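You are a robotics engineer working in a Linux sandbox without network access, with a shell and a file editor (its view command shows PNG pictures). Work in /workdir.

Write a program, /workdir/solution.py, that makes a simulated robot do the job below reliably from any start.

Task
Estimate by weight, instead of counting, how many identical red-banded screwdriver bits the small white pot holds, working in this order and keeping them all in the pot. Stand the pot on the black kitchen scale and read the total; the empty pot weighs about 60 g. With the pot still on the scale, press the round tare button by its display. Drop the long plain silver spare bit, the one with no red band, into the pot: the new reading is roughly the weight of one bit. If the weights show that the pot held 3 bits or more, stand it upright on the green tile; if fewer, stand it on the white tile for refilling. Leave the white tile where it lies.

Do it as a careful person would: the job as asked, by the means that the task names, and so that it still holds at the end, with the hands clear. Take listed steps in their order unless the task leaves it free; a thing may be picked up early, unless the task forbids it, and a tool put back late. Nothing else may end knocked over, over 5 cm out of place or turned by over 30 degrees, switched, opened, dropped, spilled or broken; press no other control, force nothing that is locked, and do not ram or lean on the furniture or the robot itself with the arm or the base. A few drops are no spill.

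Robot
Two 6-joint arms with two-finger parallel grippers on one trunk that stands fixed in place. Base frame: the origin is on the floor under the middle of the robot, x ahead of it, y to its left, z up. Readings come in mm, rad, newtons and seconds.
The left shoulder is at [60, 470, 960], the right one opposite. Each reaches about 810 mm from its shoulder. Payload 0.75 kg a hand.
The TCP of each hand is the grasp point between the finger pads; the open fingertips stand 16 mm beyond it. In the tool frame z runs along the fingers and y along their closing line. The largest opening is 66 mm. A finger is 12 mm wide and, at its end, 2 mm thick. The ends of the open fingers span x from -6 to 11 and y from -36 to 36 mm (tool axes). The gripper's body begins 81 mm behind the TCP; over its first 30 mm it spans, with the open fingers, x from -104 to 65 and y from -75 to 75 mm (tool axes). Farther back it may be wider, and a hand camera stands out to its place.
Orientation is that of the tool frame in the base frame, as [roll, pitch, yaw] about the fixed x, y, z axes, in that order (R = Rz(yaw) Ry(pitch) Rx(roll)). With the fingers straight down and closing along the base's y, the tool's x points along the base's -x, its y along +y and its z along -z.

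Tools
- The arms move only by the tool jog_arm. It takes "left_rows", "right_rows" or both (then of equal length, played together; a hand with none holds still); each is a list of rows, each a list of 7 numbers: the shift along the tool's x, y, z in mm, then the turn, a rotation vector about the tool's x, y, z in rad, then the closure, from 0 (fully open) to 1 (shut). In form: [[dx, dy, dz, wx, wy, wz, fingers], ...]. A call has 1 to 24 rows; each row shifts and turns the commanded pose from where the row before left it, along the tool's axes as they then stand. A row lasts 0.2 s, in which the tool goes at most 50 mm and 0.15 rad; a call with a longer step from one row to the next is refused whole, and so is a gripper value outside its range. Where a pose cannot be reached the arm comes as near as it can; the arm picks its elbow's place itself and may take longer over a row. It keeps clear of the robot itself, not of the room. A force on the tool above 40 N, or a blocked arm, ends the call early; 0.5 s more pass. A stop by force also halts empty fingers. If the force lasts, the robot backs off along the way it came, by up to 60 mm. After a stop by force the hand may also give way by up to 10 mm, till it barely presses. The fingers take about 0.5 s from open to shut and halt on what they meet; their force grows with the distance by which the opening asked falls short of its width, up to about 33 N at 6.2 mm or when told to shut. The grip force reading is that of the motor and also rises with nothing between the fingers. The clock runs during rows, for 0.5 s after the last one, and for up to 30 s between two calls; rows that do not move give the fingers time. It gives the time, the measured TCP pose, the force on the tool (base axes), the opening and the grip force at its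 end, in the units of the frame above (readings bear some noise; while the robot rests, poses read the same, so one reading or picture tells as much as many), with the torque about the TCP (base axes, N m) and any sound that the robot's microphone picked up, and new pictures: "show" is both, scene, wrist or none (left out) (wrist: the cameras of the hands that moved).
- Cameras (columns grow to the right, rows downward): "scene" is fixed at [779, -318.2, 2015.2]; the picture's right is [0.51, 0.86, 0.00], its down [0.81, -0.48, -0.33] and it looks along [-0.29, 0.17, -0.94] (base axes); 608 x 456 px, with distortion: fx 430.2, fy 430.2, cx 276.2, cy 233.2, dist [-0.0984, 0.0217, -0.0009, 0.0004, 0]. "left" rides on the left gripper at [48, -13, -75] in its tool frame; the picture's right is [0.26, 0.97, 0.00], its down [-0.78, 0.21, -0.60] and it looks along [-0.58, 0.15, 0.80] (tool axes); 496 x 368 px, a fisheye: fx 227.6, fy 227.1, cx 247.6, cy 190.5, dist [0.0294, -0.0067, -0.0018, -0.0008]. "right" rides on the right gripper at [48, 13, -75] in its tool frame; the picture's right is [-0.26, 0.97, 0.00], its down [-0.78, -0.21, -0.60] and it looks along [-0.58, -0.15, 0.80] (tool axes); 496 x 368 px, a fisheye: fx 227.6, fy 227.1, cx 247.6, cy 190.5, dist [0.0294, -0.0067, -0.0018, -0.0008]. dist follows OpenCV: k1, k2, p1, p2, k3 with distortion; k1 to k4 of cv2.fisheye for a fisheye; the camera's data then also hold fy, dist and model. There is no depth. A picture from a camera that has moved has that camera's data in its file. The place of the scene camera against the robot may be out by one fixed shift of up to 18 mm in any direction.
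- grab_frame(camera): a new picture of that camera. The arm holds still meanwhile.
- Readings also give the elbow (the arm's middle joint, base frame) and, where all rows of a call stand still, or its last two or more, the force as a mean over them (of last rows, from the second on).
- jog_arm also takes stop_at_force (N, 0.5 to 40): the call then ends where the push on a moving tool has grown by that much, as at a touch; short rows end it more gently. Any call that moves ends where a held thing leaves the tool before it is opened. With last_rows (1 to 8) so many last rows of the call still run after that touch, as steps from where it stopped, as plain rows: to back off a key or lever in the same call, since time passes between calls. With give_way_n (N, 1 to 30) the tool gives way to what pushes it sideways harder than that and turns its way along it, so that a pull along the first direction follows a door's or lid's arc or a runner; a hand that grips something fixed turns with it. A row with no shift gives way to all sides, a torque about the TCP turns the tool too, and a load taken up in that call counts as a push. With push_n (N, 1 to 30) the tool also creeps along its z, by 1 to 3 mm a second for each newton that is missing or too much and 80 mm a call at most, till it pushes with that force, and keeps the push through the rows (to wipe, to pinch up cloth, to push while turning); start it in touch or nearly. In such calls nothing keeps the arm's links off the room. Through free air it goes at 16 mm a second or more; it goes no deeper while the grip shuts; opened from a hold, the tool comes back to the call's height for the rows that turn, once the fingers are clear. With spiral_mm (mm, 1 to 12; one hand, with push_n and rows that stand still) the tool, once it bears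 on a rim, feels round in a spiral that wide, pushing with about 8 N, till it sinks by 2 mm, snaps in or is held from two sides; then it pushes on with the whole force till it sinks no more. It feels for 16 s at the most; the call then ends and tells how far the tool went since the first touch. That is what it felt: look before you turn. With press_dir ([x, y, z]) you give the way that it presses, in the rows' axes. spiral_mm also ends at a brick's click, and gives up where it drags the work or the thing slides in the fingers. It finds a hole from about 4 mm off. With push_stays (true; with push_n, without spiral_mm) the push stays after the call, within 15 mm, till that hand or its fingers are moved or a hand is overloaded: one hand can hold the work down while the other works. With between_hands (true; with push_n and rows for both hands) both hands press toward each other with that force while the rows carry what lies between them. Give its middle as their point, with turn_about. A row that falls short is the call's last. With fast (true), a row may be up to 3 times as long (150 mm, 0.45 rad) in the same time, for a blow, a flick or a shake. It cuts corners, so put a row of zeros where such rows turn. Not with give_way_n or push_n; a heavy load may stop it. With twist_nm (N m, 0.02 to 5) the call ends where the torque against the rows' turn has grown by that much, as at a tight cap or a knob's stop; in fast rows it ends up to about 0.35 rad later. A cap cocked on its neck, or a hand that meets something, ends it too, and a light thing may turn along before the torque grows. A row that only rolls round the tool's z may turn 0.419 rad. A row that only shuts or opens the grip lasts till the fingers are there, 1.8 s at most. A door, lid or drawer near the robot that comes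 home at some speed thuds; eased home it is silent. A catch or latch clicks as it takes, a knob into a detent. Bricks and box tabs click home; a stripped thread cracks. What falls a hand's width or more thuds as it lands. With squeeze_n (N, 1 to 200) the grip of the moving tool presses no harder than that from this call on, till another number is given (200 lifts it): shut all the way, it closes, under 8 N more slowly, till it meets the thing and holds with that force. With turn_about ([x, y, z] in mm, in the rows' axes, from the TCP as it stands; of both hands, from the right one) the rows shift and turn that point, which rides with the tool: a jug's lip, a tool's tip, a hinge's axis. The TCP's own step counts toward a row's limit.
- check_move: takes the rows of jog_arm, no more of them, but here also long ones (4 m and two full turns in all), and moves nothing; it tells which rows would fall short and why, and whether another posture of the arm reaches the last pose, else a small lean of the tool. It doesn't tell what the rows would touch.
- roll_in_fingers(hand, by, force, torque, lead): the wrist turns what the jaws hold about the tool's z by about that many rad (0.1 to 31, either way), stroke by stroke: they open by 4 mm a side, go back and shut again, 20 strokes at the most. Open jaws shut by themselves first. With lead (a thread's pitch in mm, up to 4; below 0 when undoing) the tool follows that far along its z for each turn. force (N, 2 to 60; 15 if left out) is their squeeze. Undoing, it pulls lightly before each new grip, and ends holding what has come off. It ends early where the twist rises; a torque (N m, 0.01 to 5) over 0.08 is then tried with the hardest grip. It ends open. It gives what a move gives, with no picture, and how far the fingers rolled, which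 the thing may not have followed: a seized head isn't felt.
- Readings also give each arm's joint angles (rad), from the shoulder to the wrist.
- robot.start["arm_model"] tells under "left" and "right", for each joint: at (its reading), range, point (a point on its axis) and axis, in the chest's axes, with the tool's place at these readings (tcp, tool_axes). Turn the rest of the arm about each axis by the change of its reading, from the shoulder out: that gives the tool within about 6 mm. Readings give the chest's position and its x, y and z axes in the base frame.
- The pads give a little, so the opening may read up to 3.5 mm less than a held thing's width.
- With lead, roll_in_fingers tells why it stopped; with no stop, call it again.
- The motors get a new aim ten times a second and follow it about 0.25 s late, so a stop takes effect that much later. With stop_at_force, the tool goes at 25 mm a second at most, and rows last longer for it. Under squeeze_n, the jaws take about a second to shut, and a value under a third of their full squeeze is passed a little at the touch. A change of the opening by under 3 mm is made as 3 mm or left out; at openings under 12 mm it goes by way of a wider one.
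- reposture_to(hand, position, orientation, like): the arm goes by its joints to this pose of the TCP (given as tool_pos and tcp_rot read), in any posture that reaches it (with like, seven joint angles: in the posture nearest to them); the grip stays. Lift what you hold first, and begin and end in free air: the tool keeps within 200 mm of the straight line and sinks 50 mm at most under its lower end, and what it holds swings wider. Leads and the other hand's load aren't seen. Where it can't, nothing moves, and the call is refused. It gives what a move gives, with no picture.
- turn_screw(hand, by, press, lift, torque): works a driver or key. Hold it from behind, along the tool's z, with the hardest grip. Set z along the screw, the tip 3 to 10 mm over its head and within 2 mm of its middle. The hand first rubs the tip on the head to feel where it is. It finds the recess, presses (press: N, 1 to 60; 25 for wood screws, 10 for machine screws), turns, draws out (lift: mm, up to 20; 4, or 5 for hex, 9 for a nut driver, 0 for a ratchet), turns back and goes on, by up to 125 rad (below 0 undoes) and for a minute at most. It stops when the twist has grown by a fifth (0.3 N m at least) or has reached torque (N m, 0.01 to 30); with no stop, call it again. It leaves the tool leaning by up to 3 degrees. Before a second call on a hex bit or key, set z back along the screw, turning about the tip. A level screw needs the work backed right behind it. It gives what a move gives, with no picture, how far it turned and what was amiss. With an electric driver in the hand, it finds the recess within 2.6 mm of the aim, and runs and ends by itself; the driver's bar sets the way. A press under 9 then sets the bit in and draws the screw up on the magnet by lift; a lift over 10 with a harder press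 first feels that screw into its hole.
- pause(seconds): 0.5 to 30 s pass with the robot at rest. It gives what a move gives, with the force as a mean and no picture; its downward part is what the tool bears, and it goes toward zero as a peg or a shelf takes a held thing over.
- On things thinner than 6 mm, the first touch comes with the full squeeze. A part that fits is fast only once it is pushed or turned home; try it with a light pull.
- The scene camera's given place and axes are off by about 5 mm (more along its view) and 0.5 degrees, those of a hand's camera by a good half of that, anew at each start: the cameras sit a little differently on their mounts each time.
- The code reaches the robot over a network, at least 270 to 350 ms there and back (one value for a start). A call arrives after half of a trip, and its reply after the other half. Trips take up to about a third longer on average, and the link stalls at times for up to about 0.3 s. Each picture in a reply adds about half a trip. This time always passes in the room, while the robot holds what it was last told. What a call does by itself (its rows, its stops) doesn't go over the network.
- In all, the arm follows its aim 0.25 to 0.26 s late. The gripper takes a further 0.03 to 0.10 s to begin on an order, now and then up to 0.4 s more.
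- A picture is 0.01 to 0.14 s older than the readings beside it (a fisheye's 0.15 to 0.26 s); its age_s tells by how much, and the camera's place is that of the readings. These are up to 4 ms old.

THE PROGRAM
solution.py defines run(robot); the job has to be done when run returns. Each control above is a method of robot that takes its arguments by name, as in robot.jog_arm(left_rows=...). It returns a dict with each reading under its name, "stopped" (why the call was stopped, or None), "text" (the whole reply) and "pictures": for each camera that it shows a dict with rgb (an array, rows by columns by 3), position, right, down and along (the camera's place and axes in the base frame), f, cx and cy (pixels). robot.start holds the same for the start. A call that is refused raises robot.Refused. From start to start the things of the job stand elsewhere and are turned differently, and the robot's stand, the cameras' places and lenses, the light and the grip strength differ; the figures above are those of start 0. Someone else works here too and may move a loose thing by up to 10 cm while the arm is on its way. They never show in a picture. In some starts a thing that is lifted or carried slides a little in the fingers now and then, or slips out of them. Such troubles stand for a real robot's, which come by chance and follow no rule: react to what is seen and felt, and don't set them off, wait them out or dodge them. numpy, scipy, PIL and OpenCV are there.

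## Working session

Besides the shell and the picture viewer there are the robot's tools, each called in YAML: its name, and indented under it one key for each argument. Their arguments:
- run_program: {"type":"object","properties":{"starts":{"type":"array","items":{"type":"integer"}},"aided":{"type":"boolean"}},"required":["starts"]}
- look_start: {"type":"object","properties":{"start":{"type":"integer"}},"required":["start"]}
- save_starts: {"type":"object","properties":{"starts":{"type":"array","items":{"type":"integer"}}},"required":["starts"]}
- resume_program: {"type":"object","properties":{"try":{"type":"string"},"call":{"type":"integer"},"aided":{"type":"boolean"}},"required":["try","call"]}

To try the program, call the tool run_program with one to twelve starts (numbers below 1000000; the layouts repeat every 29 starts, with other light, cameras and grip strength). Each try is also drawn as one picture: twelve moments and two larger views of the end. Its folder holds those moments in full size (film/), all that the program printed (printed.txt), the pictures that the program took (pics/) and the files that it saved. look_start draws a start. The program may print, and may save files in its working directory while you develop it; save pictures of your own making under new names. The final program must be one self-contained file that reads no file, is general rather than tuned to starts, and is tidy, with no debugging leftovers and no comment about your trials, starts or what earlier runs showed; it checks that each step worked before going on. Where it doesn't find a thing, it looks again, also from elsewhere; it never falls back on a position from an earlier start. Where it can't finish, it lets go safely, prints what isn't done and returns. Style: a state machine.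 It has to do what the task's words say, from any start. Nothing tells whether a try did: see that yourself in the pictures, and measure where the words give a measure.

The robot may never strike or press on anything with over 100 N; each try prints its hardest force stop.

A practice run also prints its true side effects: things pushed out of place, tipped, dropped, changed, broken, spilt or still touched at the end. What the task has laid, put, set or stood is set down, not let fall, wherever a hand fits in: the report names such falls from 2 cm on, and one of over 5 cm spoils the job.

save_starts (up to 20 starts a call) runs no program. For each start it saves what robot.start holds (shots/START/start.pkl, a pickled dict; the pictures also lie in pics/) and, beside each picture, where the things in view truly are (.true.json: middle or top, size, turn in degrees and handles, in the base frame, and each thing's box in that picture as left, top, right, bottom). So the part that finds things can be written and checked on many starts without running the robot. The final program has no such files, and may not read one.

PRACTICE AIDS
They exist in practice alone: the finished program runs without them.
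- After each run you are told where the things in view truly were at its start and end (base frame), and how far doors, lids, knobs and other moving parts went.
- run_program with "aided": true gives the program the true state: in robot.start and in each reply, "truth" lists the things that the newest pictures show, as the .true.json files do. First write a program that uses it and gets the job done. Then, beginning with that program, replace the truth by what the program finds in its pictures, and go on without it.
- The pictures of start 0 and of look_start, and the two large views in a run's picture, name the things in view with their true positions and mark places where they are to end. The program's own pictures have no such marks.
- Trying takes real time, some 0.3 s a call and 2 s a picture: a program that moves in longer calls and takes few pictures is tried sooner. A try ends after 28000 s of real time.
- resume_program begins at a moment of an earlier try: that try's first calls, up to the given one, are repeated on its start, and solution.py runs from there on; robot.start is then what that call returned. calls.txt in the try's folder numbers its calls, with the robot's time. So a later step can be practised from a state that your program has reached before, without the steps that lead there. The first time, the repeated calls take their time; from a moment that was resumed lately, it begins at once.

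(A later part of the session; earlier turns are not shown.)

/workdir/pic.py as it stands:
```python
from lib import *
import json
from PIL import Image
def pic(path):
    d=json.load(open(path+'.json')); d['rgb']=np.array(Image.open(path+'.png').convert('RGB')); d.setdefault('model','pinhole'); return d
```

View /workdir/runs/051_start70103/film.png

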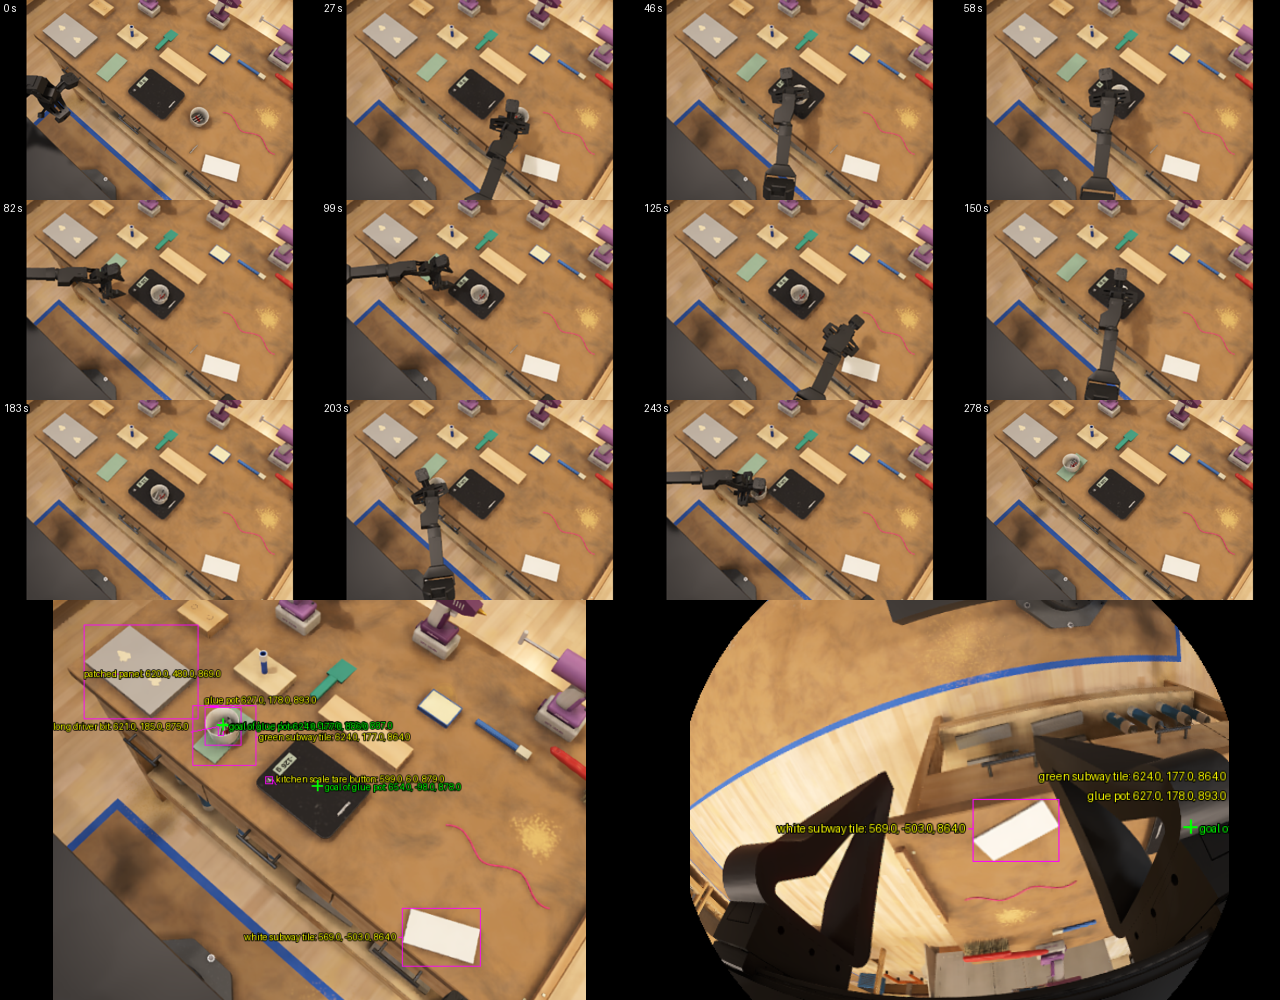

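```bash
cd /workdir && cat runs/051_start70103/calls.txt | cut -c1-200 | head -170; cat mont.py
```

```text
1 1.8 s reposture_to
2 4.5 s reposture_to
3 4.9 s grab_frame
4 20.3 s jog_arm
5 20.9 s grab_frame
6 24.1 s jog_arm
7 24.6 s grab_frame
8 26.9 s jog_arm
9 27.3 s grab_frame
10 29.6 s jog_arm
11 30.0 s grab_frame
12 32.3 s jog_arm
13 34.2 s jog_arm
14 34.6 s grab_frame
15 39.6 s jog_arm
16 40.0 s grab_frame
17 40.8 s grab_frame
18 43.0 s jog_arm
19 44.5 s jog_arm
20 46.0 s jog_arm
21 47.5 s jog_arm
22 49.0 s jog_arm
23 51.1 s jog_arm
24 53.0 s jog_arm
25 54.9 s jog_arm
26 55.3 s grab_frame
27 56.1 s grab_frame
28 58.1 s jog_arm
29 62.4 s jog_arm
30 68.0 s jog_arm
31 68.4 s grab_frame
32 71.6 s jog_arm
33 72.0 s grab_frame
34 76.4 s jog_arm
35 76.8 s grab_frame
36 81.2 s jog_arm
37 81.7 s grab_frame
38 84.2 s jog_arm
39 86.1 s jog_arm
40 87.8 s jog_arm
41 89.3 s jog_arm
42 90.9 s jog_arm
43 92.5 s jog_arm
44 94.0 s jog_arm
45 96.5 s jog_arm
46 99.4 s jog_arm
47 99.9 s grab_frame
48 104.0 s jog_arm
49 104.5 s grab_frame
50 107.4 s jog_arm
51 112.1 s jog_arm
52 115.9 s jog_arm
53 116.4 s grab_frame
54 118.0 s grab_frame
55 121.3 s jog_arm
56 121.7 s grab_frame
57 124.8 s jog_arm
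58 125.3 s grab_frame
59 127.9 s jog_arm
60 129.6 s jog_arm
61 131.1 s jog_arm
62 132.6 s jog_arm
63 134.1 s jog_arm
64 135.7 s jog_arm
65 137.3 s jog_arm
66 138.7 s jog_arm
67 141.8 s jog_arm
68 147.4 s jog_arm
69 147.8 s grab_frame
70 149.8 s jog_arm
71 151.6 s jog_arm
72 153.8 s jog_arm
73 155.9 s jog_arm
74 158.1 s jog_arm
75 160.0 s jog_arm
76 164.6 s jog_arm
77 170.0 s jog_arm
78 170.4 s grab_frame
79 174.6 s jog_arm
80 175.0 s grab_frame
81 178.1 s jog_arm
82 182.9 s jog_arm
83 187.5 s jog_arm
84 187.8 s grab_frame
85 190.1 s jog_arm
86 190.5 s grab_frame
87 192.8 s jog_arm
88 193.2 s grab_frame
89 195.3 s jog_arm
90 197.0 s jog_arm
91 197.4 s grab_frame
92 201.8 s jog_arm
93 202.3 s grab_frame
94 203.1 s grab_frame
95 205.4 s jog_arm
96 206.8 s jog_arm
97 208.3 s jog_arm
98 209.9 s jog_arm
99 211.4 s jog_arm
100 213.0 s jog_arm
101 214.4 s jog_arm
102 216.6 s jog_arm
103 218.8 s jog_arm
104 220.8 s jog_arm
105 221.2 s grab_frame
106 221.9 s grab_frame
107 224.1 s jog_arm
108 229.3 s jog_arm
109 233.7 s jog_arm
110 234.1 s grab_frame
111 237.0 s jog_arm
112 237.4 s grab_frame
113 239.8 s jog_arm
114 240.3 s grab_frame
115 242.5 s jog_arm
116 242.9 s grab_frame
117 245.1 s jog_arm
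118 247.0 s jog_arm
119 247.4 s grab_frame
120 251.1 s jog_arm
121 251.5 s grab_frame
122 252.2 s grab_frame
123 254.2 s jog_arm
124 255.8 s jog_arm
125 257.4 s jog_arm
126 259.2 s jog_arm
127 260.6 s jog_arm
128 262.2 s jog_arm
129 263.7 s jog_arm
130 265.3 s jog_arm
131 267.0 s jog_arm
132 268.9 s jog_arm
133 270.8 s jog_arm
134 271.3 s grab_frame
135 272.2 s grab_frame
136 274.1 s jog_arm
137 278.1 s jog_arm
import sys
from PIL import Image, ImageDraw
def mont(files,out,cols=3,scale=1):
    ims=[Image.open(f).convert('RGB') for f in files]
    w=max(i.width for i in ims);h=max(i.height for i in ims)
    w=int(w*scale);h=int(h*scale)
    rows=(len(ims)+cols-1)//cols
    M=Image.new('RGB',(w*cols,h*rows))
    for k,(im,f) in enumerate(zip(ims,files)):
        im=im.resize((int(im.width*scale),int(im.height*scale)),Image.BICUBIC)
        ImageDraw.Draw(im).text((4,4),f.split('/')[-1],fill=(255,255,0))
        M.paste(im,((k%cols)*w,(k//cols)*h))
    M.save(out)
if __name__=='__main__':
    mont(sys.argv[4:],sys.argv[1],int(sys.argv[2]),float(sys.argv[3]))
```

```bash
cd /workdir && P=runs/051_start70103/pics; python3 mont.py /tmp/m1.png 4 0.8 $P/008_right.png $P/011_right.png $P/013_right.png $P/017_right.png $P/020_right.png $P/032_right.png $P/087_right.png $P/108_right.png $P/111_right.png $P/114_right.png $P/116_right.png $P/130_right.png $P/138_left.png $P/143_left.png $P/146_left.png $P/163_left.png
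```

```text
(no output)
```

View /tmp/m1.png

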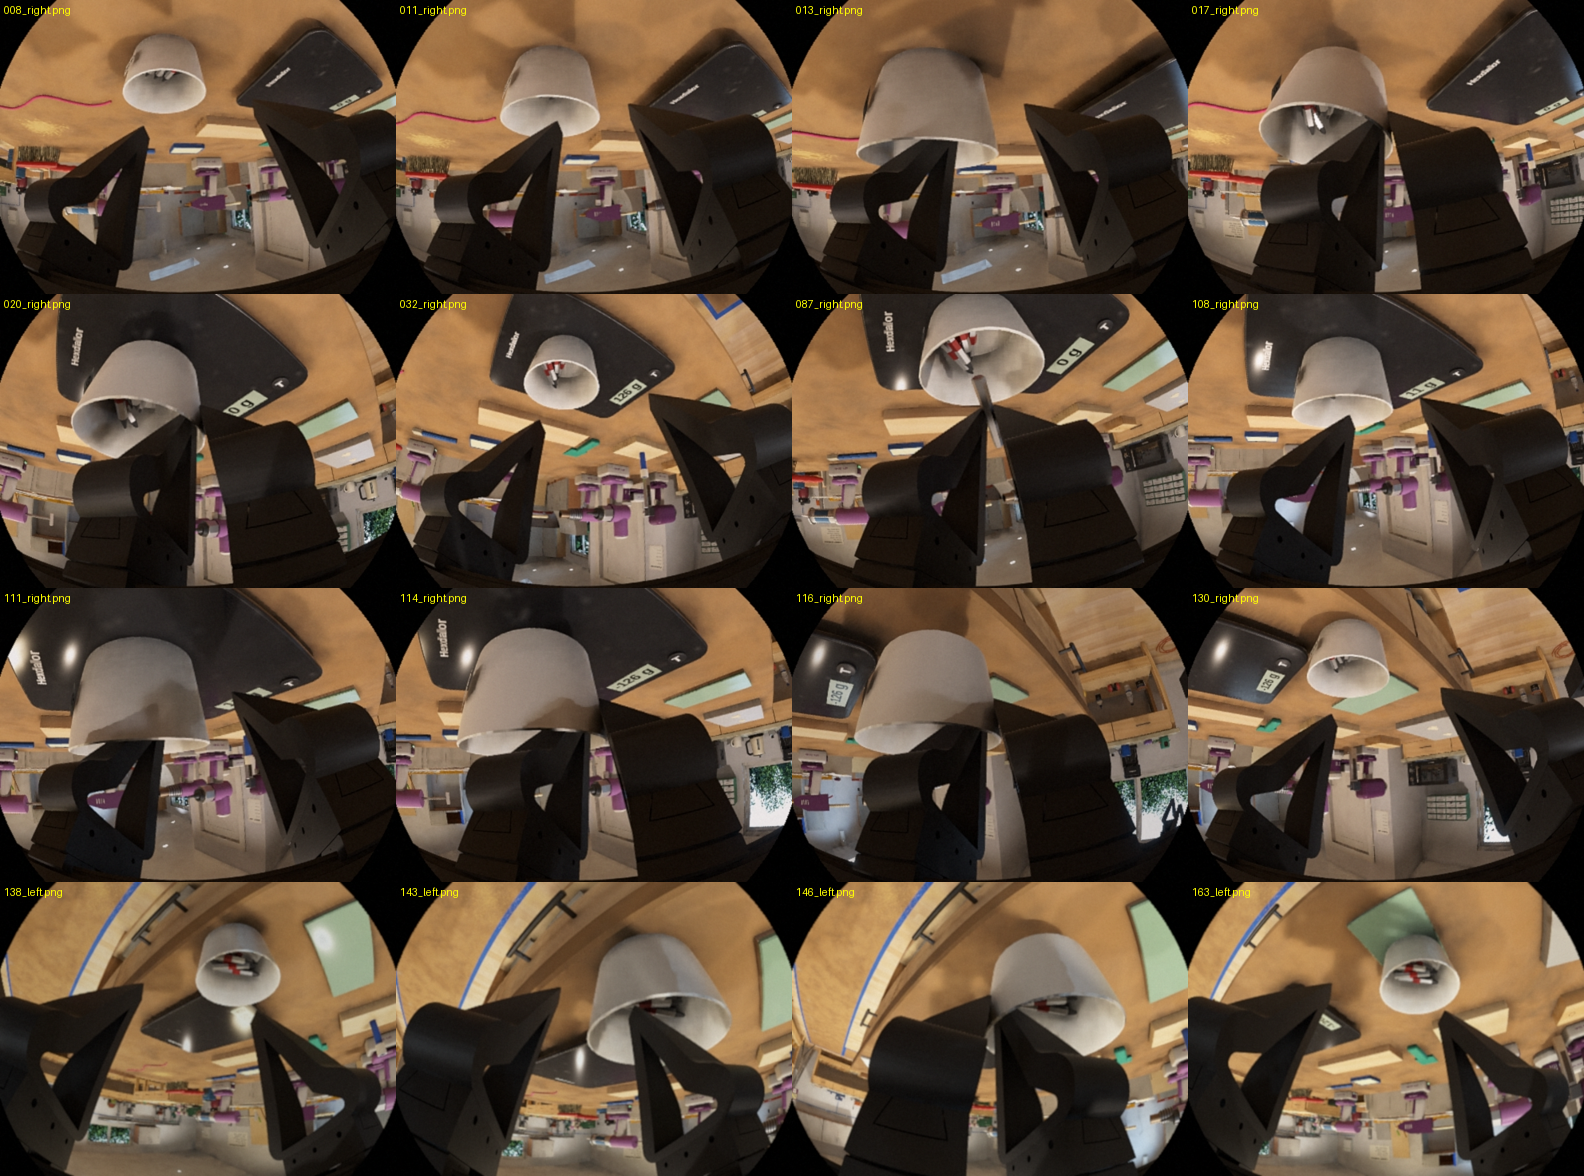

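```bash
cd /workdir && cat t31.py; cat lib.py | head -60; cat src/f_*.py
```

```text
from pic import *
import sys
def held(path,place):
    p=pic(path); v=View(p); side=1 if 'right' in path else -1
    # tool frame from the camera's nominal mount
    A=np.array([[-0.26*side,0.97,0],[-0.78,-0.21*side,-0.60],[-0.58,-0.15*side,0.80]]); A=Rotation.from_matrix(A).as_matrix()
    ax=v.axes.T@A; tool=Pose(v.eye-ax@[48,13*side,-75],ax); v.pivot=tool.place
    for solid in FINGER_SOLIDS:
        for s in (1,-1): v.hide(tool.to_base(finger_points(solid,4,s)))
    tip=tool.to_base(FINGERTIP); best=None
    for dz in (31,38,45):
        g=Thing.upright('pot',tip-side*ax[:,1]*37-UP*dz)
        f=fit_outline(v,g,(8.,6.,10*DEG,0,0),3000)
        if best is None or f.support>best.support: best=f
    print(path[5:],'sup %.2f'%best.support,'tip in pot',best.thing.to_own(tip),'slant %.0f'%(best.thing.slant/DEG),'axis',best.thing.axes[:,2]*57,'foot z %.0f'%best.thing.place[2],'tilt %.0f'%(tool.slant/DEG))
for a in sys.argv[1:]: held(a,None)
import glob
exec(''.join(open(f).read() for f in sorted(glob.glob('/workdir/src/[a-z]_*.py'))))
np.set_printoptions(precision=1,suppress=True,linewidth=200)
import pickle
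def unplain(x):
    if isinstance(x,tuple) and len(x)==2 and isinstance(x[0],str) and isinstance(x[1],dict):
        if x[0]=='View':
            d=x[1]; v=View(d['lens']); v.eye,v.axes,v.pivot,v.hidden=d['eye'],d['axes'],d['pivot'],d['hidden'].astype(np.float32); return v
        if x[0]=='Thing' and 'yaw' in x[1]: return Thing.upright(**x[1])
        return globals()[x[0]](**{k:unplain(v) for k,v in x[1].items()})
    return x
def loadlog(d): return [{k:unplain(v) for k,v in e.items()} for e in pickle.load(open(f'/workdir/runs/{d}/log.pkl','rb'))]


# ---------------------------------------------------------------------------------------------
# Choosing poses and routes

def effort(arm, pose):
    """How hard a pose is: far tilted fingers and a straight elbow both count against it."""
    slack = arm.slack(pose)
    return (pose.slant / (10 * DEG)) ** 2 + (max(48 - slack, 0) / 9) ** 2 if slack > 5 else np.inf


def cheapest(options, purpose):
    """The choice of least cost among (cost, choice) pairs."""
    cost, choice = min(options, key=lambda option: option[0], default=(np.inf, None))
    if cost == np.inf:
        raise Setback(f"there is no way to {purpose}")
    return choice


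def pointing(axes, point, in_hand=FINGERTIP):
    """The pose with these axes that brings a point of the hand to a point of the room."""
    return Pose(point - axes @ in_hand, axes)


@lru_cache(maxsize=None)
def hand_points(opening):
    """Points on the parts of the hand that are the first to meet anything."""
    share = np.linspace(0, 1, 24)[:, None, None]
    edges = (FINGER_SOLIDS[0][[0, 0, 1, 1]] * (1 - share) + FINGER_SOLIDS[0][2:] * share).reshape(-1, 3)
    finger = np.vstack([edges, FINGER_SOLIDS[1]])
    body = [[x, y, -81] for x in np.linspace(-104, 65, 12) for y in np.linspace(-75, 75, 11)]
    return np.vstack([finger_points(finger, opening, 1), finger_points(finger, opening, -1), body])


def wall_gap(pot, points):
    """The least distance of these points from the pot's wall."""
    x, y, z = pot.to_own(points).T
    wall = POT_FOOT + POT_SLOPE * np.minimum(z, POT_HEIGHT) - POT_WALL / 2
    return np.hypot(np.hypot(x, y) - wall, np.maximum(z - POT_HEIGHT, 0)).min() - POT_WALL / 2


def clears(pot, pose, opening, margin=14.0):
    """Whether the hand keeps off the pot as it comes in along its fingers to this pose."""
    points = hand_points(opening)
    return pot is None or all(wall_gap(pot, pose.back(back).to_base(points)) > margin for back in range(0, 61, 15))


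def pot_solid(pot):
    ring = np.array([heading(angle) for angle in np.linspace(0, 2 * np.pi, 12, endpoint=False)])
    return pot.to_base(np.vstack([ring * POT_FOOT, ring * POT_RIM + UP * POT_HEIGHT]))


def looking_poses(arm, point, distance, swing, pot):
    """Poses from which the hand's camera sees the point clear of the fingers, with their cost."""
    for tilt, farther in product(TILTS, (0.0, 20.0, 40.0)):
        pose = pointing(tool_axes(arm.bearing(point) + swing, tilt), point, np.array([12.0, 0.0, distance + farther]))
        cost = effort(arm, pose) + farther / 4
        if cost < np.inf and clears(pot, pose, FULL_OPENING):
            yield cost, pose


def wall_grip(arm, place, tilt, axis=UP):
    """The pose that pinches the side wall of a pot that stands at this place with this axis."""
    azimuth = arm.bearing(place) + arm.side * 15 * DEG
    along_wall = POT_GRIP_DEPTH * np.tan(tilt) / 2
    radius = POT_RIM - POT_SLOPE * POT_GRIP_DEPTH - POT_WALL / 2 - along_wall ** 2 / (2 * POT_RIM)
    tip = (along_wall * heading(azimuth) + arm.side * radius * heading(azimuth + np.pi / 2)
           + (POT_HEIGHT - POT_GRIP_DEPTH) * UP)
    lean = turn(np.cross(UP, axis))
    return pointing(lean @ tool_axes(azimuth, tilt, -arm.side * POT_SLOPE), place + lean @ tip)


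def carrying_tilt(arm, pot, goal):
    """The tilt of the one grip that best takes the pot, lifts it and holds it over the goal."""
    def hardness(tilt):
        lifted = [wall_grip(arm, np.r_[place[:2], CARRY_HEIGHT], tilt) for place in (pot.place, goal)]
        return max(effort(arm, pose) for pose in [wall_grip(arm, pot.place, tilt, pot.axes[:, 2]), *lifted])

    return cheapest(((hardness(tilt), tilt) for tilt in TILTS), "carry the pot")


def least_gap(things, points, level):
    """The least distance of these points from the things that rise above this level."""
    gaps = [wall_gap(things["pot"], points)]
    for kind in TOPS.keys() & things.keys():
        if BENCH_Z + TOPS[kind] > level + 5:
            above = points[:, 2] - things[kind].place[2] - TOPS[kind]
            gaps.append(np.hypot(np.maximum(things[kind].distance(points), 0), np.maximum(above, 0)).min())
    return min(gaps)


@dataclass
class BitGrip:
    axes: np.ndarray
    shift: np.ndarray               # of the fingertips from the bit's middle
    opening: float
    lies: np.ndarray                # the bit's direction once the fingers have closed on it

    def pose(self, bit):
        return pointing(self.axes, bit.place + self.shift)

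    @property
    def ends(self):
        """Where the held bit's ends are in the tool frame."""
        along = np.array([-0.5, 0.5]) * BIT_SIZE[0] - self.shift @ self.lies
        return FINGERTIP + (np.outer(along, self.lies) + BIT_HEIGHT / 2 * UP) @ self.axes

    @property
    def release(self):
        """The opening at which the fingers just clear the bit."""
        return 13.0 if self.opening < BIT_SIZE[0] else BIT_SIZE[0] + 7.0


def bit_grips(arm, bit):
    """Ways to take the lying bit, with their cost: across it, at best in the middle, or by its ends."""
    bearing, lengthwise, tilts = arm.bearing(bit.place), heading(bit.yaw), np.arange(-10, 56, 5) * DEG

    def outward(angle):
        return bearing + (angle - bearing + np.pi / 2) % np.pi - np.pi / 2

    def hardness(axes):
        pose = pointing(axes, bit.place)
        return max(effort(arm, pose.back(distance)) for distance in (-8, 25))

    for tilt, skew, lean in product(tilts, np.arange(-30, 31, 15) * DEG, np.arange(-14, 15, 7) * DEG):
        azimuth = outward(bit.yaw + skew)
        axes = tool_axes(azimuth, tilt, lean)
        cost = hardness(axes) + (skew / (8 * DEG)) ** 2 + (lean / (4 * DEG)) ** 2
        for along, opening in product((0.0, 9.0, -9.0, 17.0, -17.0), (BIT_OPENING, 16.0)):
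            if skew == 0 or opening == BIT_OPENING:
                lies = heading(azimuth) * np.sign(heading(azimuth) @ lengthwise)
                yield cost + abs(along) / 2 + BIT_OPENING - opening, BitGrip(axes, along * lengthwise, opening, lies)
    for tilt, aside in product(np.arange(-30, 56, 5) * DEG, (0.0, 3.0, -3.0)):
        azimuth = outward(bit.yaw + np.pi / 2)
        grip = BitGrip(tool_axes(azimuth, tilt), aside * heading(azimuth), BIT_SIZE[0] + 13, lengthwise)
        yield hardness(grip.axes) + 25 + abs(aside), grip


def may_catch(grip, bit):
    """Whether a fingertip comes down by the bench's edge so low that it may catch behind it."""
    tips = grip.pose(bit).to_base(FINGERTIP + np.outer([-0.5, 0.5], [0, grip.opening, 0]))
    outer, inner = tips[np.argsort(tips[:, 0])]
    return outer[0] < BENCH_EDGE + 7 and outer[2] < inner[2] + 1.5


def drop_poses(arm, pot, grip):
    """Poses that hold the bit low in the pot, with their cost."""
    ends = grip.ends
    points = np.vstack([hand_points(grip.release), ends])
    for tilt, height in product(TILTS, np.arange(24.0, 55.0, 3.0)):
        pose = pointing(tool_axes(arm.bearing(pot.place), tilt), pot.place, ends.mean(0))
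        pose = pose.shifted(UP * (pot.place[2] + height - pose.to_base(ends)[:, 2].min()))
        gap = wall_gap(pot, pose.to_base(points))
        cost = effort(arm, pose.shifted(UP * (POT_HEIGHT + 10 - height))) + height - 2 * min(gap, 12)
        if gap > 5 and cost < np.inf:
            yield cost, pose


def reaches_into(arm, pot):
    return strain(arm, pot.place) < 3


def best_bit_grip(arms, things, missed):
    """The easiest arm and grip that keep the hand off the other things, at best of an arm that
    reaches into the pot, and unlike the grips that have missed."""
    bit, pot = things["bit"], things["pot"]

    def drawback(arm, grip):
        repeats = sum(np.linalg.norm(grip.axes - other.axes) < 0.25 for other in missed)
        return 50 * (not reaches_into(arm, pot)) + 20 * may_catch(grip, bit) + 5 * repeats

    options = sorted(((cost + drawback(arm, grip), arm, grip) for arm in arms for cost, grip in bit_grips(arm, bit)
                      if cost < np.inf), key=lambda option: option[0])
    for margin in (4.0, 1.5):
        for _, arm, grip in options:
            pose = grip.pose(bit)
            ways = ((pose, grip.opening), (pose.shifted(10 * UP), grip.opening), (pose.back(35), FULL_OPENING))
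            if (all(least_gap(things, at.to_base(hand_points(opening)), bit.place[2]) > margin for at, opening in ways)
                    and (not reaches_into(arm, pot) or any(drop_poses(arm, pot, grip)))):
                return arm, grip
    raise Setback("there is no way to take the bit")


def relay_poses(arm, other, grip, things):
    """Poses that lay the held bit on the bench in line with the other arm, each with the bit as
    it then lies, and their cost."""
    spots = free_spots(things)
    spots = spots[spots[:, 2] == BENCH_Z]
    for spot in spots[np.argsort(strain(other, spots) + 4 * strain(arm, spots))[:12]]:
        for half_turn, aside, roll in product((0, np.pi), np.array([-15, 0, 15]) * DEG, np.arange(-30, 31, 5) * DEG):
            yaw = other.bearing(spot) + half_turn + aside
            axes = turn(UP * (yaw - np.arctan2(*grip.lies[1::-1]))) @ turn(grip.lies * roll) @ grip.axes
            pose = pointing(axes, spot + BIT_HEIGHT / 2 * UP, grip.ends.mean(0))
            twist = np.linalg.norm(turn_vector(tool_axes(arm.bearing(spot)).T @ axes))
            yield (effort(arm, pose.shifted(25 * UP)) + 10 * strain(other, spot) + 4 * twist ** 2 + 4 * abs(aside),
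                   (pose, Thing.upright("bit", spot, yaw)))


def strain(arm, places):
    """How near the limit of its reach an arm is when it works on a pot at these places."""
    return np.exp((np.linalg.norm((places - arm.shoulder)[..., :2], axis=-1) - 732) / 14)


def route(arms, start, goal, spots):
    """The cost of bringing the pot to the goal, the arm that takes it first, and the spot where
    that arm leaves it for the other one (None if it goes all the way)."""
    def leg(arm, source, target):
        # The lifted pot sags in the fingers, which shortens the reach for setting it down.
        return 1 + np.maximum(strain(arm, source), 2.5 * strain(arm, target))

    options = [(leg(arm, start, goal), arm, None) for arm in arms]
    for first, second in (arms, arms[::-1]):
        costs = leg(first, start, spots) + leg(second, spots, goal)
        options.append((costs.min(), first, spots[costs.argmin()]))
    return min(options, key=lambda option: option[0])


def pan_spots(scale):
    """Places where the pot stands well within the scale's pan."""
    steps = np.linspace(-1, 1, 7)
    return scale.to_base([PAN_MIDDLE + [30 * x, 27 * y, 0] for x, y in product(steps, steps) if x * x + y * y < 1.5])


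def free_spots(things):
    """Places on the bench, or on the scale clear of its button, where the pot can wait for the other arm."""
    x, y = np.meshgrid(np.arange(BENCH_EDGE + POT_FOOT + 6, 680, 3), np.arange(-240, 240, 3))
    spots, scale = np.stack([x.ravel(), y.ravel(), np.full(x.size, BENCH_Z)], 1), things["scale"]
    on_bench = np.min([thing.distance(spots) for kind, thing in things.items() if kind != "pot"], 0) > POT_FOOT + 10
    from_button = np.linalg.norm((spots - scale.to_base(BUTTON_TOP))[:, :2], axis=1)
    on_scale = (scale.distance(spots) < -0.8 * POT_FOOT) & (from_button > POT_FOOT + 17)
    return np.vstack([spots[on_bench], spots[on_scale] + SCALE_HEIGHT * UP])
```

```bash
cd /workdir && cat src/a_head.py; cat src/e_*.py; ls src
```

```text
"""Estimate by weight how many bits the pot holds, then stand it on the matching tile.

The scene camera finds the things roughly. Before a hand acts on a thing, the thing's outline
is fitted in that hand's camera, which also corrects the hand's read orientation. The job itself
is the state machine in class Job. Lengths are in mm and angles in rad, in the base frame.
"""
from collections import Counter
from dataclasses import dataclass
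from enum import Enum
from functools import cached_property, lru_cache
from itertools import product

import cv2
import numpy as np
from scipy.ndimage import median_filter
from scipy.optimize import least_squares
from scipy.spatial.transform import Rotation

UP = np.array([0.0, 0.0, 1.0])
DEG = np.pi / 180

# The task.
EMPTY_POT_GRAMS = 60.0
ENOUGH_BITS = 3

# The things. A thing's own frame has its origin in the middle of its foot.
BENCH_Z, BENCH_EDGE = 860.0, 500.0
BENCH_X = (470.0, 830.0)            # the part of the room that is searched
BENCH_Y = (-760.0, 620.0)
POT_HEIGHT, POT_RIM, POT_FOOT, POT_WALL = 50.0, 39.5, 35.0, 2.0
POT_SLOPE = (POT_RIM - POT_FOOT) / POT_HEIGHT
SCALE_SIZE, SCALE_HEIGHT, SCALE_CORNER = (170.0, 220.0), 18.0, 22.0
PAN_SIZE, PAN_MIDDLE = (146.0, 140.0), np.array([0.0, -18.0, SCALE_HEIGHT])
LOGO_MIDDLE = np.array([0.0, -92.0, SCALE_HEIGHT])
DISPLAY_SIZE, DISPLAY_MIDDLE = (61.0, 25.0), np.array([0.0, 86.3, 19.5])
BUTTON_TOP = np.array([-55.0, 86.0, 21.0])
TILE_SIZE, TILE_HEIGHT = (150.0, 74.0), 8.0
BIT_SIZE, BIT_HEIGHT = (50.0, 7.0), 6.4
TILES = ("green tile", "white tile")
TOPS = {"scale": SCALE_HEIGHT, "green tile": TILE_HEIGHT, "white tile": TILE_HEIGHT}
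FOOTPRINTS = {"scale": (SCALE_SIZE, SCALE_CORNER), "pot": ((2 * POT_RIM,) * 2, POT_RIM), "bit": (BIT_SIZE, 0.0),
              "green tile": (TILE_SIZE, 0.0), "white tile": (TILE_SIZE, 0.0)}

# The gripper, in the tool frame; a finger's y counts from its gripping face.
FULL_OPENING = 66.0
FINGERTIP = np.array([3.8, 0.0, 16.0])
FINGER_EDGE = np.array([[16.0, 21.8, -25.0], [8.7, 0.3, 16.7], [-1.0, -0.1, 15.5], [-22.9, 6.0, -45.0]])
FINGER_SOLIDS = (
    np.array([[8.7, 0, 16.7], [-1, 0, 15.5], [19, 28, -37], [19, 5, -37], [-30, 8, -62], [-30, 32, -62]]),
    np.array([[x, y, z] for x, z in ((19, -37), (25, -42), (28, -48), (27, -56), (10, -75), (-20, -60))
              for y in (3, 26)]),
)

# How far off a guess may be: sideways, in height, in lean, in yaw and in the turn of the camera.
FROM_ABOVE = (5.0, 2.0, 0.0, 4 * DEG, 0.0)
UNCALIBRATED = (12.0, 6.0, 0.0, 0.7 * DEG, 4 * DEG)
ROUGH = (11.0, 5.0, 0.0, 3 * DEG, 1.2 * DEG)
NEAR = (4.0, 3.0, 0.0, 2 * DEG, 1.0 * DEG)
LEANING = (10.0, 6.0, 9 * DEG, 0.0, 0.0)
IN_HAND = (4.0, 6.0, 0.0, 0.0, 5 * DEG)

# Moving.
GENTLE, FAST = 18.0, 38.0           # mm a row
CLEAR_HEIGHT = BENCH_Z + 130.0      # an empty hand travels at least this high
TILTS = np.arange(10, 56, 3) * DEG  # of the fingers from straight down
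CARRY_HEIGHT = BENCH_Z + SCALE_HEIGHT + 27.0    # of the carried pot's foot, before the arm sags under it
POT_GRIP_DEPTH, POT_OPENING, BIT_OPENING = 19.0, 42.0, 22.0
FULL_SQUEEZE, BIT_SQUEEZE = 200.0, 12.0         # N; a hard pinch can shoot the bit out of the fingertips


def turn(vector):
    """The rotation matrix (or matrices) of a rotation vector (or vectors)."""
    return Rotation.from_rotvec(vector).as_matrix()


def turn_vector(matrix):
    return Rotation.from_matrix(matrix).as_rotvec()


def heading(angle):
    return np.array([np.cos(angle), np.sin(angle), 0.0])


def level_distance(a, b):
    return float(np.hypot(a[0] - b[0], a[1] - b[1]))


def ramp(value, low, high):
    return np.clip((value - low) / (high - low), 0.0, 1.0)


class Setback(Exception):
    """A step did not work out."""


@dataclass
class Pose:
    place: np.ndarray
    axes: np.ndarray                # as columns

    def to_base(self, points):
        return np.asarray(points) @ self.axes.T + self.place

    def to_own(self, points):
        return (np.asarray(points) - self.place) @ self.axes

    @property
    def slant(self):
        """The angle between the pose's z and the vertical."""
        return np.arccos(min(abs(self.axes[2, 2]), 1.0))

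    def shifted(self, shift):
        return Pose(self.place + shift, self.axes)

    def back(self, distance):
        return self.shifted(-distance * self.axes[:, 2])


@dataclass
class Thing(Pose):
    kind: str                       # "pot", "scale", "green tile", "white tile" or "bit"
    green: float = 0.0              # the greenest that a tile has looked; glare turns a green one white

    @classmethod
    def upright(cls, kind, place, yaw=0.0):
        return cls(place, turn(UP * yaw), kind)

    @property
    def yaw(self):
        return np.arctan2(self.axes[1, 0], self.axes[0, 0])

    def distance(self, points):
        """How far these points lie beyond the thing's footprint; below 0 over it."""
        size, corner = FOOTPRINTS[self.kind]
        beyond = np.abs(self.to_own(points)[..., :2]) - np.array(size) / 2 + corner
        return np.linalg.norm(np.maximum(beyond, 0), axis=-1) + np.minimum(beyond.max(-1), 0) - corner


# ---------------------------------------------------------------------------------------------
# An arm

def tool_axes(azimuth, tilt=0.0, lean=0.0, roll=0.0):
    """Fingers down, then tilted toward the azimuth, leaned to its left and rolled about themselves."""
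    return (turn(UP * azimuth) @ turn([lean, 0, 0]) @ turn([0, -tilt, 0]) @ np.diag([-1.0, 1.0, -1.0])
            @ turn(UP * roll))


def finger_points(points, opening, side):
    return (points + [0, opening / 2, 0]) * [1, side, 1]


class Arm:
    """Moves one arm to poses. The joints are soft, so each command leads its joint by the lag
    that is expected for the way it moves, and what lag remains is learned after each move."""

    JOINTS = [0, 1, 3, 4, 5, 6]
    # Lag in mrad of a [rising, falling] joint, per [1, level reach of upper arm, forearm, hand].
    LAG = np.array([[[-3, 0, 0, 0], [11, 10, -14, 4], [-10, 0, 11, -2], [-1, 0, 0, 0], [-6, 0, 0, 7], [-3, 0, 0, 0]],
                    [[2, 0, 0, 0], [6, 26, 22, 5], [-39, 0, 55, -3], [4, 0, 0, 0], [2, 0, 0, 6], [1, 0, 0, 0]]])

    def __init__(self, robot, name):
        self.robot, self.name = robot, name
        self.side = 1 if name == "right" else -1        # the side of the arm on which the bench's middle lies
        model, chest = robot.start["arm_model"][name], np.array(robot.start["chest position"])
        self.zero, self.limits, axes, points = (np.array(model[key])[self.JOINTS]
                                                for key in ("at", "range", "axis", "point"))
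        self.joint_axes, self.joint_points = axes / np.linalg.norm(axes, axis=1)[:, None], points + chest
        self.zero_pose = Pose(model["tcp"] + chest, Rotation.from_matrix(np.transpose(model["tool_axes"])).as_matrix())
        self.shoulder = self.joint_points[1]
        self.links = np.linalg.norm(np.diff([*self.joint_points[[1, 2, 4]], self.zero_pose.place], axis=0), axis=1)
        self.rest = Pose(self.shoulder + [240.0, -70.0 * self.side, 160.0], tool_axes(0.0))
        self.misread = np.zeros(6)      # by how much the joints truly stand beyond their readings
        self.calibrated = False
        self.mount_error, self.mount_support = np.zeros(3), 0.0
        self.extra_lag, self.trim, self.falling = np.zeros((2, 6)), np.zeros(6), np.zeros(6, int)
        self.opening, self.aim = FULL_OPENING, None
        self.take_readings(robot.start)
        self.home_posture = self.posture
        self.fit_camera_mount(robot.start["pictures"][name])

    # Kinematics

    def forward(self, joints):
        """The read pose at these joint angles, and each joint's axis and a point on it."""
        whole, shift, axes, points = np.eye(3), np.zeros(3), [], []
        turns = turn(self.joint_axes * (joints - self.zero)[:, None])
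        for step, axis, point in zip(turns, self.joint_axes, self.joint_points):
            axes.append(whole @ axis)
            points.append(whole @ point + shift)
            shift, whole = shift + whole @ (point - step @ point), whole @ step
        return Pose(whole @ self.zero_pose.place + shift, whole @ self.zero_pose.axes), np.array(axes), np.array(points)

    def inverse(self, pose, joints):
        """The joint angles nearest to the given ones at which the arm reads this pose."""
        for _ in range(60):
            now, axes, points = self.forward(joints)
            error = np.r_[pose.place - now.place, 200 * turn_vector(pose.axes @ now.axes.T)]
            if np.abs(error).max() < 0.02:
                return joints
            jacobian = np.hstack([np.cross(axes, now.place - points), 200 * axes])
            step = np.linalg.solve(jacobian @ jacobian.T + 9 * np.eye(6), jacobian @ error)
            joints = joints + step * min(1.0, 0.2 / np.abs(step).max())
        raise Setback(f"the {self.name} arm cannot reach there")

    def true_axes(self, joints):
        """The hand's true axes within its read ones."""
        return self.forward(joints)[0].axes.T @ self.forward(joints + self.misread)[0].axes

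    def bearing(self, place):
        x, y, _ = place - self.shoulder
        return np.arctan2(y, x)

    def slack(self, pose):
        """By how much the arm is short of its full stretch at this pose."""
        wrist = pose.back(self.links[2]).place
        return self.links[:2].sum() - np.linalg.norm(wrist - self.shoulder)

    def path(self, start, goal, step):
        """Poses from start to goal that sweep round the shoulder."""
        def coordinates(pose):
            azimuth = self.bearing(pose.place)
            return np.r_[level_distance(pose.place, self.shoulder), azimuth, pose.place[2],
                         turn_vector(tool_axes(azimuth).T @ pose.axes)]

        first, last = coordinates(start), coordinates(goal)
        length = max(np.linalg.norm(goal.place - start.place),
                     350 * np.linalg.norm(turn_vector(start.axes.T @ goal.axes)))
        for radius, azimuth, height, *tilt in np.linspace(first, last, int(length / step) + 2)[1:]:
            yield Pose(np.r_[self.shoulder[:2], height] + radius * heading(azimuth), tool_axes(azimuth) @ turn(tilt))

    # Readings

    def take_readings(self, reply):
        self.read = Pose(np.array(reply[f"{self.name}_tool_pos"], float),
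                         Rotation.from_euler("xyz", reply[f"{self.name}_tcp_rot"]).as_matrix())
        self.posture = list(reply[f"{self.name}_joint angles"])
        self.joints = self.inverse(self.read, np.array(self.posture)[self.JOINTS])
        self.pose = Pose(self.read.place, self.read.axes @ self.true_axes(self.joints))
        self.width = reply[f"{self.name}_width"]

    # Moving

    @property
    def parked(self):
        return self.aim is not None and np.linalg.norm(self.read.place - self.rest.place) < 40

    def park(self):
        """Let go, and draw back to the side, out of the scene camera's way."""
        if self.aim is None:
            self.set_aim(self.rest, self.home_posture)
        elif not self.parked:
            self.set_opening(max(self.opening, min(self.width + 14, FULL_OPENING)))
            try:
                self.move(self.lifted(self.pose))
                self.opening = FULL_OPENING
                self.move(self.rest, step=FAST)
            except Setback:
                self.play([self.read.back(70).shifted(30 * UP)])
                self.set_aim(self.rest, self.home_posture)

    def set_aim(self, pose, posture):
        """Command a pose outright; rows then count from it."""
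        self.aim = self.read
        orientation = Rotation.from_matrix(pose.axes).as_euler("xyz")
        reply = self.robot.reposture_to(hand=self.name, position=pose.place.tolist(),
                                        orientation=orientation.tolist(), like=posture)
        self.take_readings(reply)
        self.aim = self.read if reply["stopped"] else pose

    def command(self, joints):
        """The pose to command so that the arm comes to rest at these joint angles."""
        pose, _, points = self.forward(joints)
        reaches = [level_distance(p, self.shoulder) for p in (points[1], points[2], points[4], pose.place)]
        lag = self.LAG @ np.r_[1, np.diff(reaches) / self.links] / 1000 + self.extra_lag
        led = joints - lag[self.falling, np.arange(6)] + self.trim
        if (led < self.limits[:, 0]).any() or (led > self.limits[:, 1]).any():
            raise Setback(f"a joint of the {self.name} arm is at its limit")
        return self.forward(led)[0]

    def play(self, commands, **options):
        """Send commanded poses as rows. Returns why the arm was stopped, if it was."""
        rows, closure, aim = [], 1 - self.opening / FULL_OPENING, self.aim
        for command in commands:
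            shift, twist = command.place - aim.place, turn_vector(aim.axes.T @ command.axes)
            count = int(max(np.linalg.norm(shift) / 48, np.linalg.norm(twist) / 0.14)) + 1
            for part in range(count):
                axes = aim.axes @ turn(twist * part / count)
                rows.append([*(shift @ axes / count).tolist(), *(twist / count).tolist(), closure])
            aim = command
        rows += [[0.0] * 6 + [closure]] * 2
        for first in range(0, len(rows), 24):
            reply = self.robot.jog_arm(**{f"{self.name}_rows": rows[first:first + 24]}, **options)
            self.take_readings(reply)
            if reply["stopped"]:
                self.falling, self.trim = np.ones(6, int), np.zeros(6)
                self.set_aim(self.command(self.joints), self.posture)
                return reply["stopped"]
        self.aim = aim
        return None

    def joint_path(self, goals, step):
        joints, here, path = self.joints, self.pose, []
        for goal in goals:
            for pose in self.path(here, goal, step):
                for _ in range(2):
                    joints = self.inverse(Pose(pose.place, pose.axes @ self.true_axes(joints).T), joints)
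                path.append(joints)
            here = goal
        return path

    def commands(self, path):
        """The commands for a path of joint angles, and each joint's last run without turning back."""
        last, run, commands = self.joints, np.zeros(6), []
        for joints in path:
            moved = np.abs(joints - last) > 0.0015
            turned = moved & ((joints < last) != self.falling)
            run = np.where(turned, 0, run) + moved * np.abs(joints - last)
            last = np.where(moved, joints, last)
            self.falling, self.trim = self.falling ^ turned, self.trim * ~turned
            commands.append(self.command(joints))
        return commands, run

    def follow(self, path):
        """Run along a path of joint angles. Returns why the arm was stopped, if it was, and the
        joints' last runs."""
        for _ in range(7):
            commands, run = self.commands(path)
            stopped = self.play(commands)
            # Near full stretch the joints' friction alone can read as a force.
            if not (stopped and "force" in stopped and self.slack(self.pose) < 60):
                break
            path = path[np.argmin([np.abs(joints - self.joints).max() for joints in path]):]
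        return stopped, run

    def move(self, *goals, step=GENTLE):
        """Pass through these true poses in free air."""
        path = self.joint_path(goals, step)
        self.trim = np.zeros(6)
        stopped, run = self.follow(path)
        if stopped:
            raise Setback(f"the {self.name} arm was {stopped}")
        learned = 0.5 * (run > 0.025) * (self.joints - path[-1])
        self.extra_lag[self.falling, np.arange(6)] += learned.clip(-0.005, 0.005)
        self.trim = learned.clip(-0.005, 0.005)

    def reach(self, goal, tolerance, way=()):
        """Move along the way to the goal, then correct till the hand is within the tolerance along each axis."""
        self.move(*way, goal)
        for _ in range(3):
            if (np.abs(self.read.place - goal.place) < tolerance).all():
                break
            joints = self.joint_path([goal], GENTLE)[-1]
            self.trim = self.trim + (joints - self.joints) * ((joints < self.joints) == self.falling)
            self.follow([joints])

    @staticmethod
    def lifted(pose):
        """This pose, drawn back along the fingers to a height at which the hand clears everything."""
        return pose.back(max(CLEAR_HEIGHT - pose.place[2], 0.0) / -pose.axes[2, 2])

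    def travel(self, goal):
        self.move(self.lifted(self.pose), self.lifted(goal), goal, step=FAST)

    def lower_to_touch(self, goal, beyond=20.0):
        """From just above the goal, go down until the hand no longer follows, and tell if it did."""
        heights = [self.read.place[2]] * 2
        for depth in np.arange(-3.0, beyond, 3.0):
            self.follow(self.joint_path([goal.shifted(-depth * UP)], GENTLE))
            heights.append(self.read.place[2])
            lag = heights[-1] - goal.place[2] + depth
            if depth > -3.0 and abs(heights[-3] - heights[-1]) < 2.2 and lag > 5.0:
                return True
        return False

    def press(self, give):
        """Press down by so many mm of the joints' give; 0 takes the load off."""
        self.play([self.command(self.joints).shifted(-give * UP)])

    def set_opening(self, opening, squeeze=FULL_SQUEEZE):
        if opening != self.opening:
            self.opening = opening
            if self.play([self.aim], squeeze_n=squeeze):
                self.play([self.aim], squeeze_n=squeeze)

    # Seeing

    def fit_camera_mount(self, picture):
        """Find where the camera truly sits on the hand from the outline of the open fingers."""
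        view = View(picture)
        view.carry(self.read, Pose(np.zeros(3), np.eye(3)))
        points, tangents = finger_outline(self.width)
        gains, shift = np.tile([0, -2, 0, 0], (len(points), 1)), np.zeros(3)
        for reach in (14.0, 10.0, 6.0, 4.0, 3.0):
            pixels, normals = view.normals(points + shift, tangents)
            offsets, strength, seen = view.edges(pixels, normals, gains, reach)
            targets, weights = pixels + offsets[:, None] * normals, ramp(strength, 0.2, 0.6) * seen
            result = least_squares(
                lambda move: np.r_[weights * ((view.project(points + move) - targets) * normals).sum(1), 0.15 * move],
                shift, loss="soft_l1", f_scale=0.5)
            shift = result.x
        support = np.mean(weights * (np.abs(result.fun[:-3]) < 0.8))
        if support > self.mount_support:
            self.mount_error, self.mount_support = shift, support

    def look(self):
        picture = self.robot.grab_frame(camera=self.name)["pictures"][self.name]
        if self.width > 60 and self.mount_support < 0.9:
            self.fit_camera_mount(picture)
        view, pose = View(picture), self.pose
        view.carry(self.read, Pose(pose.to_base(-self.mount_error), pose.axes))
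        view.pivot = pose.place
        for solid in FINGER_SOLIDS:
            for side in (1, -1):
                view.hide(pose.to_base(finger_points(solid, self.width, side)))
        return view

    def learn_orientation(self, camera_turn):
        """Put a turn of the camera from its read pose down to the three joints of the wrist."""
        wrist_axes = self.forward(self.joints)[1][3:]
        self.misread[3:] += np.linalg.solve(wrist_axes @ wrist_axes.T + 0.005 * np.eye(3), wrist_axes @ camera_turn)
        self.pose = Pose(self.read.place, self.read.axes @ self.true_axes(self.joints))
        self.calibrated = True
a_head.py
b_view.py
c_search.py
d_display.py
e_arm.py
f_plan.py
g_job.py
```

```bash
cd /workdir && P=runs/051_start70103/pics; python3 t31.py $P/013_right.png $P/017_right.png $P/020_right.png $P/111_right.png $P/114_right.png $P/116_right.png $P/146_left.png $P/148_left.png; ls runs/050_start51815/pics | grep png | head -30 | tr '\n' ' '; ls runs | tail -30
```

```text
000_left.png 000_right.png 000_scene.png 003_scene.png 006_right.png 008_right.png 011_right.png 013_right.png 017_right.png 034_right.png 036_right.png 039_right.png 041_right.png 045_right.png 047_right.png 048_right.png 061_right.png 062_right.png 067_left.png 070_left.png 073_left.png 075_left.png 078_left.png 089_left.png 091_left.png 094_left.png 099_right.png 101_right.png 104_right.png 118_right.png 047_start39623
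048_start30
048_start39623
048_start536
049_start39623
049_start536
050_start49783
050_start50799
050_start51815
050_start52831
050_start53847
050_start54863
050_start55879
050_start56895
050_start57911
050_start58927
050_start59943
050_start60959
051_start61975
051_start62991
051_start64007
051_start65023
051_start66039
051_start67055
051_start68071
051_start69087
051_start70103
051_start71119
051_start72135
051_start73151Traceback (most recent call last):
  File "/workdir/t31.py", line 16, in <module>
    for a in sys.argv[1:]: held(a,None)
                           ~~~~^^^^^^^^
  File "/workdir/t31.py", line 4, in held
    p=pic(path); v=View(p); side=1 if 'right' in path else -1
  File "/workdir/pic.py", line 5, in pic
    d=json.load(open(path+'.json')); d['rgb']=np.array(Image.open(path+'.png').convert('RGB')); d.setdefault('model','pinhole'); return d
                ~~~~^^^^^^^^^^^^^^
FileNotFoundError: [Errno 2] No such file or directory: 'runs/051_start70103/pics/013_right.png.json'
```

```bash
cd /workdir && P=runs/051_start70103/pics; python3 t31.py $P/013_right $P/017_right $P/020_right $P/111_right $P/114_right $P/116_right $P/146_left $P/148_left; P=runs/050_start51815/pics; python3 t31.py $P/013_right $P/017_right
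```

```text
051_start70103/pics/013_right sup 0.87 tip in pot [-15.   32.3  30.8] slant 1 axis [ 0.7 -0.2 57. ] foot z 853 tilt 39
051_start70103/pics/017_right sup 0.96 tip in pot [-18.3  30.3  37.7] slant 12 axis [-9.1 -7.5 55.8] foot z 886 tilt 38
051_start70103/pics/020_right sup 0.96 tip in pot [-25.6  24.6  37.7] slant 4 axis [-1.6 -3.5 56.9] foot z 895 tilt 30
051_start70103/pics/111_right sup 0.80 tip in pot [-22.5  25.4  29.9] slant 0 axis [-0.2 -0.  57. ] foot z 870 tilt 44
051_start70103/pics/114_right sup 0.73 tip in pot [-17.4  28.5  30.4] slant 3 axis [-2.  -1.5 56.9] foot z 894 tilt 43
051_start70103/pics/116_right sup 0.76 tip in pot [-26.1  21.4  30.9] slant 2 axis [ 0.1 -2.4 56.9] foot z 890 tilt 41
051_start70103/pics/146_left sup 0.79 tip in pot [-26.8 -23.4  30.3] slant 3 axis [-0.8  2.7 56.9] foot z 900 tilt 26
051_start70103/pics/148_left sup 0.81 tip in pot [-20.7 -29.2  29.8] slant 2 axis [ 0.8  1.5 57. ] foot z 901 tilt 24
050_start51815/pics/013_right sup 0.91 tip in pot [-13.8  28.4  27.6] slant 3 axis [ 1.  -3.2 56.9] foot z 858 tilt 39
050_start51815/pics/017_right sup 0.86 tip in pot [-17.   27.2  42.5] slant 8 axis [-3.1 -6.8 56.5] foot z 887 tilt 39
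```

```bash
cd /workdir && cp solution.py /tmp/v3_final.py && cat > solution.py <<'EOF'
def run(robot):
    robot.pause(seconds=0.5)
EOF
```

```text
(no output)
```

resume_program:
  try: "051_start70103"
  call: 31

```text
start 70103: the program ran to its end; ended at 70 s after 1 calls; force stops 0; side effects: bit tipped; picture: runs/052_start70103/film.png
truly, at the start (base frame, mm): glue pot middle [680.0, -300.0, 885.0], turned -20.0 degrees; kitchen scale pan top [654.0, -98.0, 878.0], turned 180.0 degrees; kitchen scale tare button middle [599.0, 6.0, 879.0], slid to -0.0 (shut 0.0, open 2.0); long driver bit middle [560.0, -368.0, 863.0], turned -4.0 degrees; green subway tile middle [624.0, 177.0, 864.0], turned 3.0 degrees; white subway tile middle [569.0, -503.0, 864.0], turned 113.0 degrees
truly, at the end (base frame, mm): glue pot middle [645.0, -105.0, 903.0], turned 3.0 degrees; kitchen scale pan top [654.0, -98.0, 878.0], turned -180.0 degrees; kitchen scale tare button middle [599.0, 6.0, 879.0], slid to -0.0 (shut 0.0, open 2.0); long driver bit middle [560.0, -368.0, 863.0], turned -4.0 degrees; green subway tile middle [624.0, 177.0, 864.0], turned 3.0 degrees; white subway tile middle [569.0, -503.0, 864.0], turned 113.0 degrees; kitchen scale middle [654.0, -80.0, 869.0], turned -180.0 degrees; driver bit middle [649.0, -106.0, 885.0], turned 13.0 degrees; driver bit middle [640.0, -116.0, 891.0], turned 26.0 degrees; driver bit middle [651.0, -120.0, 893.0], turned 43.0 degrees; driver bit middle [661.0, -119.0, 892.0], turned 48.0 degrees; trim bench middle drawer middle [681.0, -50.0, 719.0], slid to 0.0 (shut 0.0, open 360.0); maple rail middle [850.0, -80.0, 869.0], turned -90.0 degrees; blue pipe stub middle [820.0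, 220.0, 905.0], turned -90.0 degrees; plastic glue scraper middle [920.0, 80.0, 867.0], turned 0.0 degrees
truly, parts that move: kitchen scale tare button slides from 0 (shut) to 2 (open) mm: -0 at the start, -0 to -0 on the way, -0 at the end; trim bench middle drawer slides from 0 (shut) to 360 (open) mm: 0 at the start, 0 to 0 on the way, 0 at the end; trim bench right drawer slides from 0 (shut) to 360 (open) mm: 0 at the start, 0 to 0 on the way, 0 at the end
```

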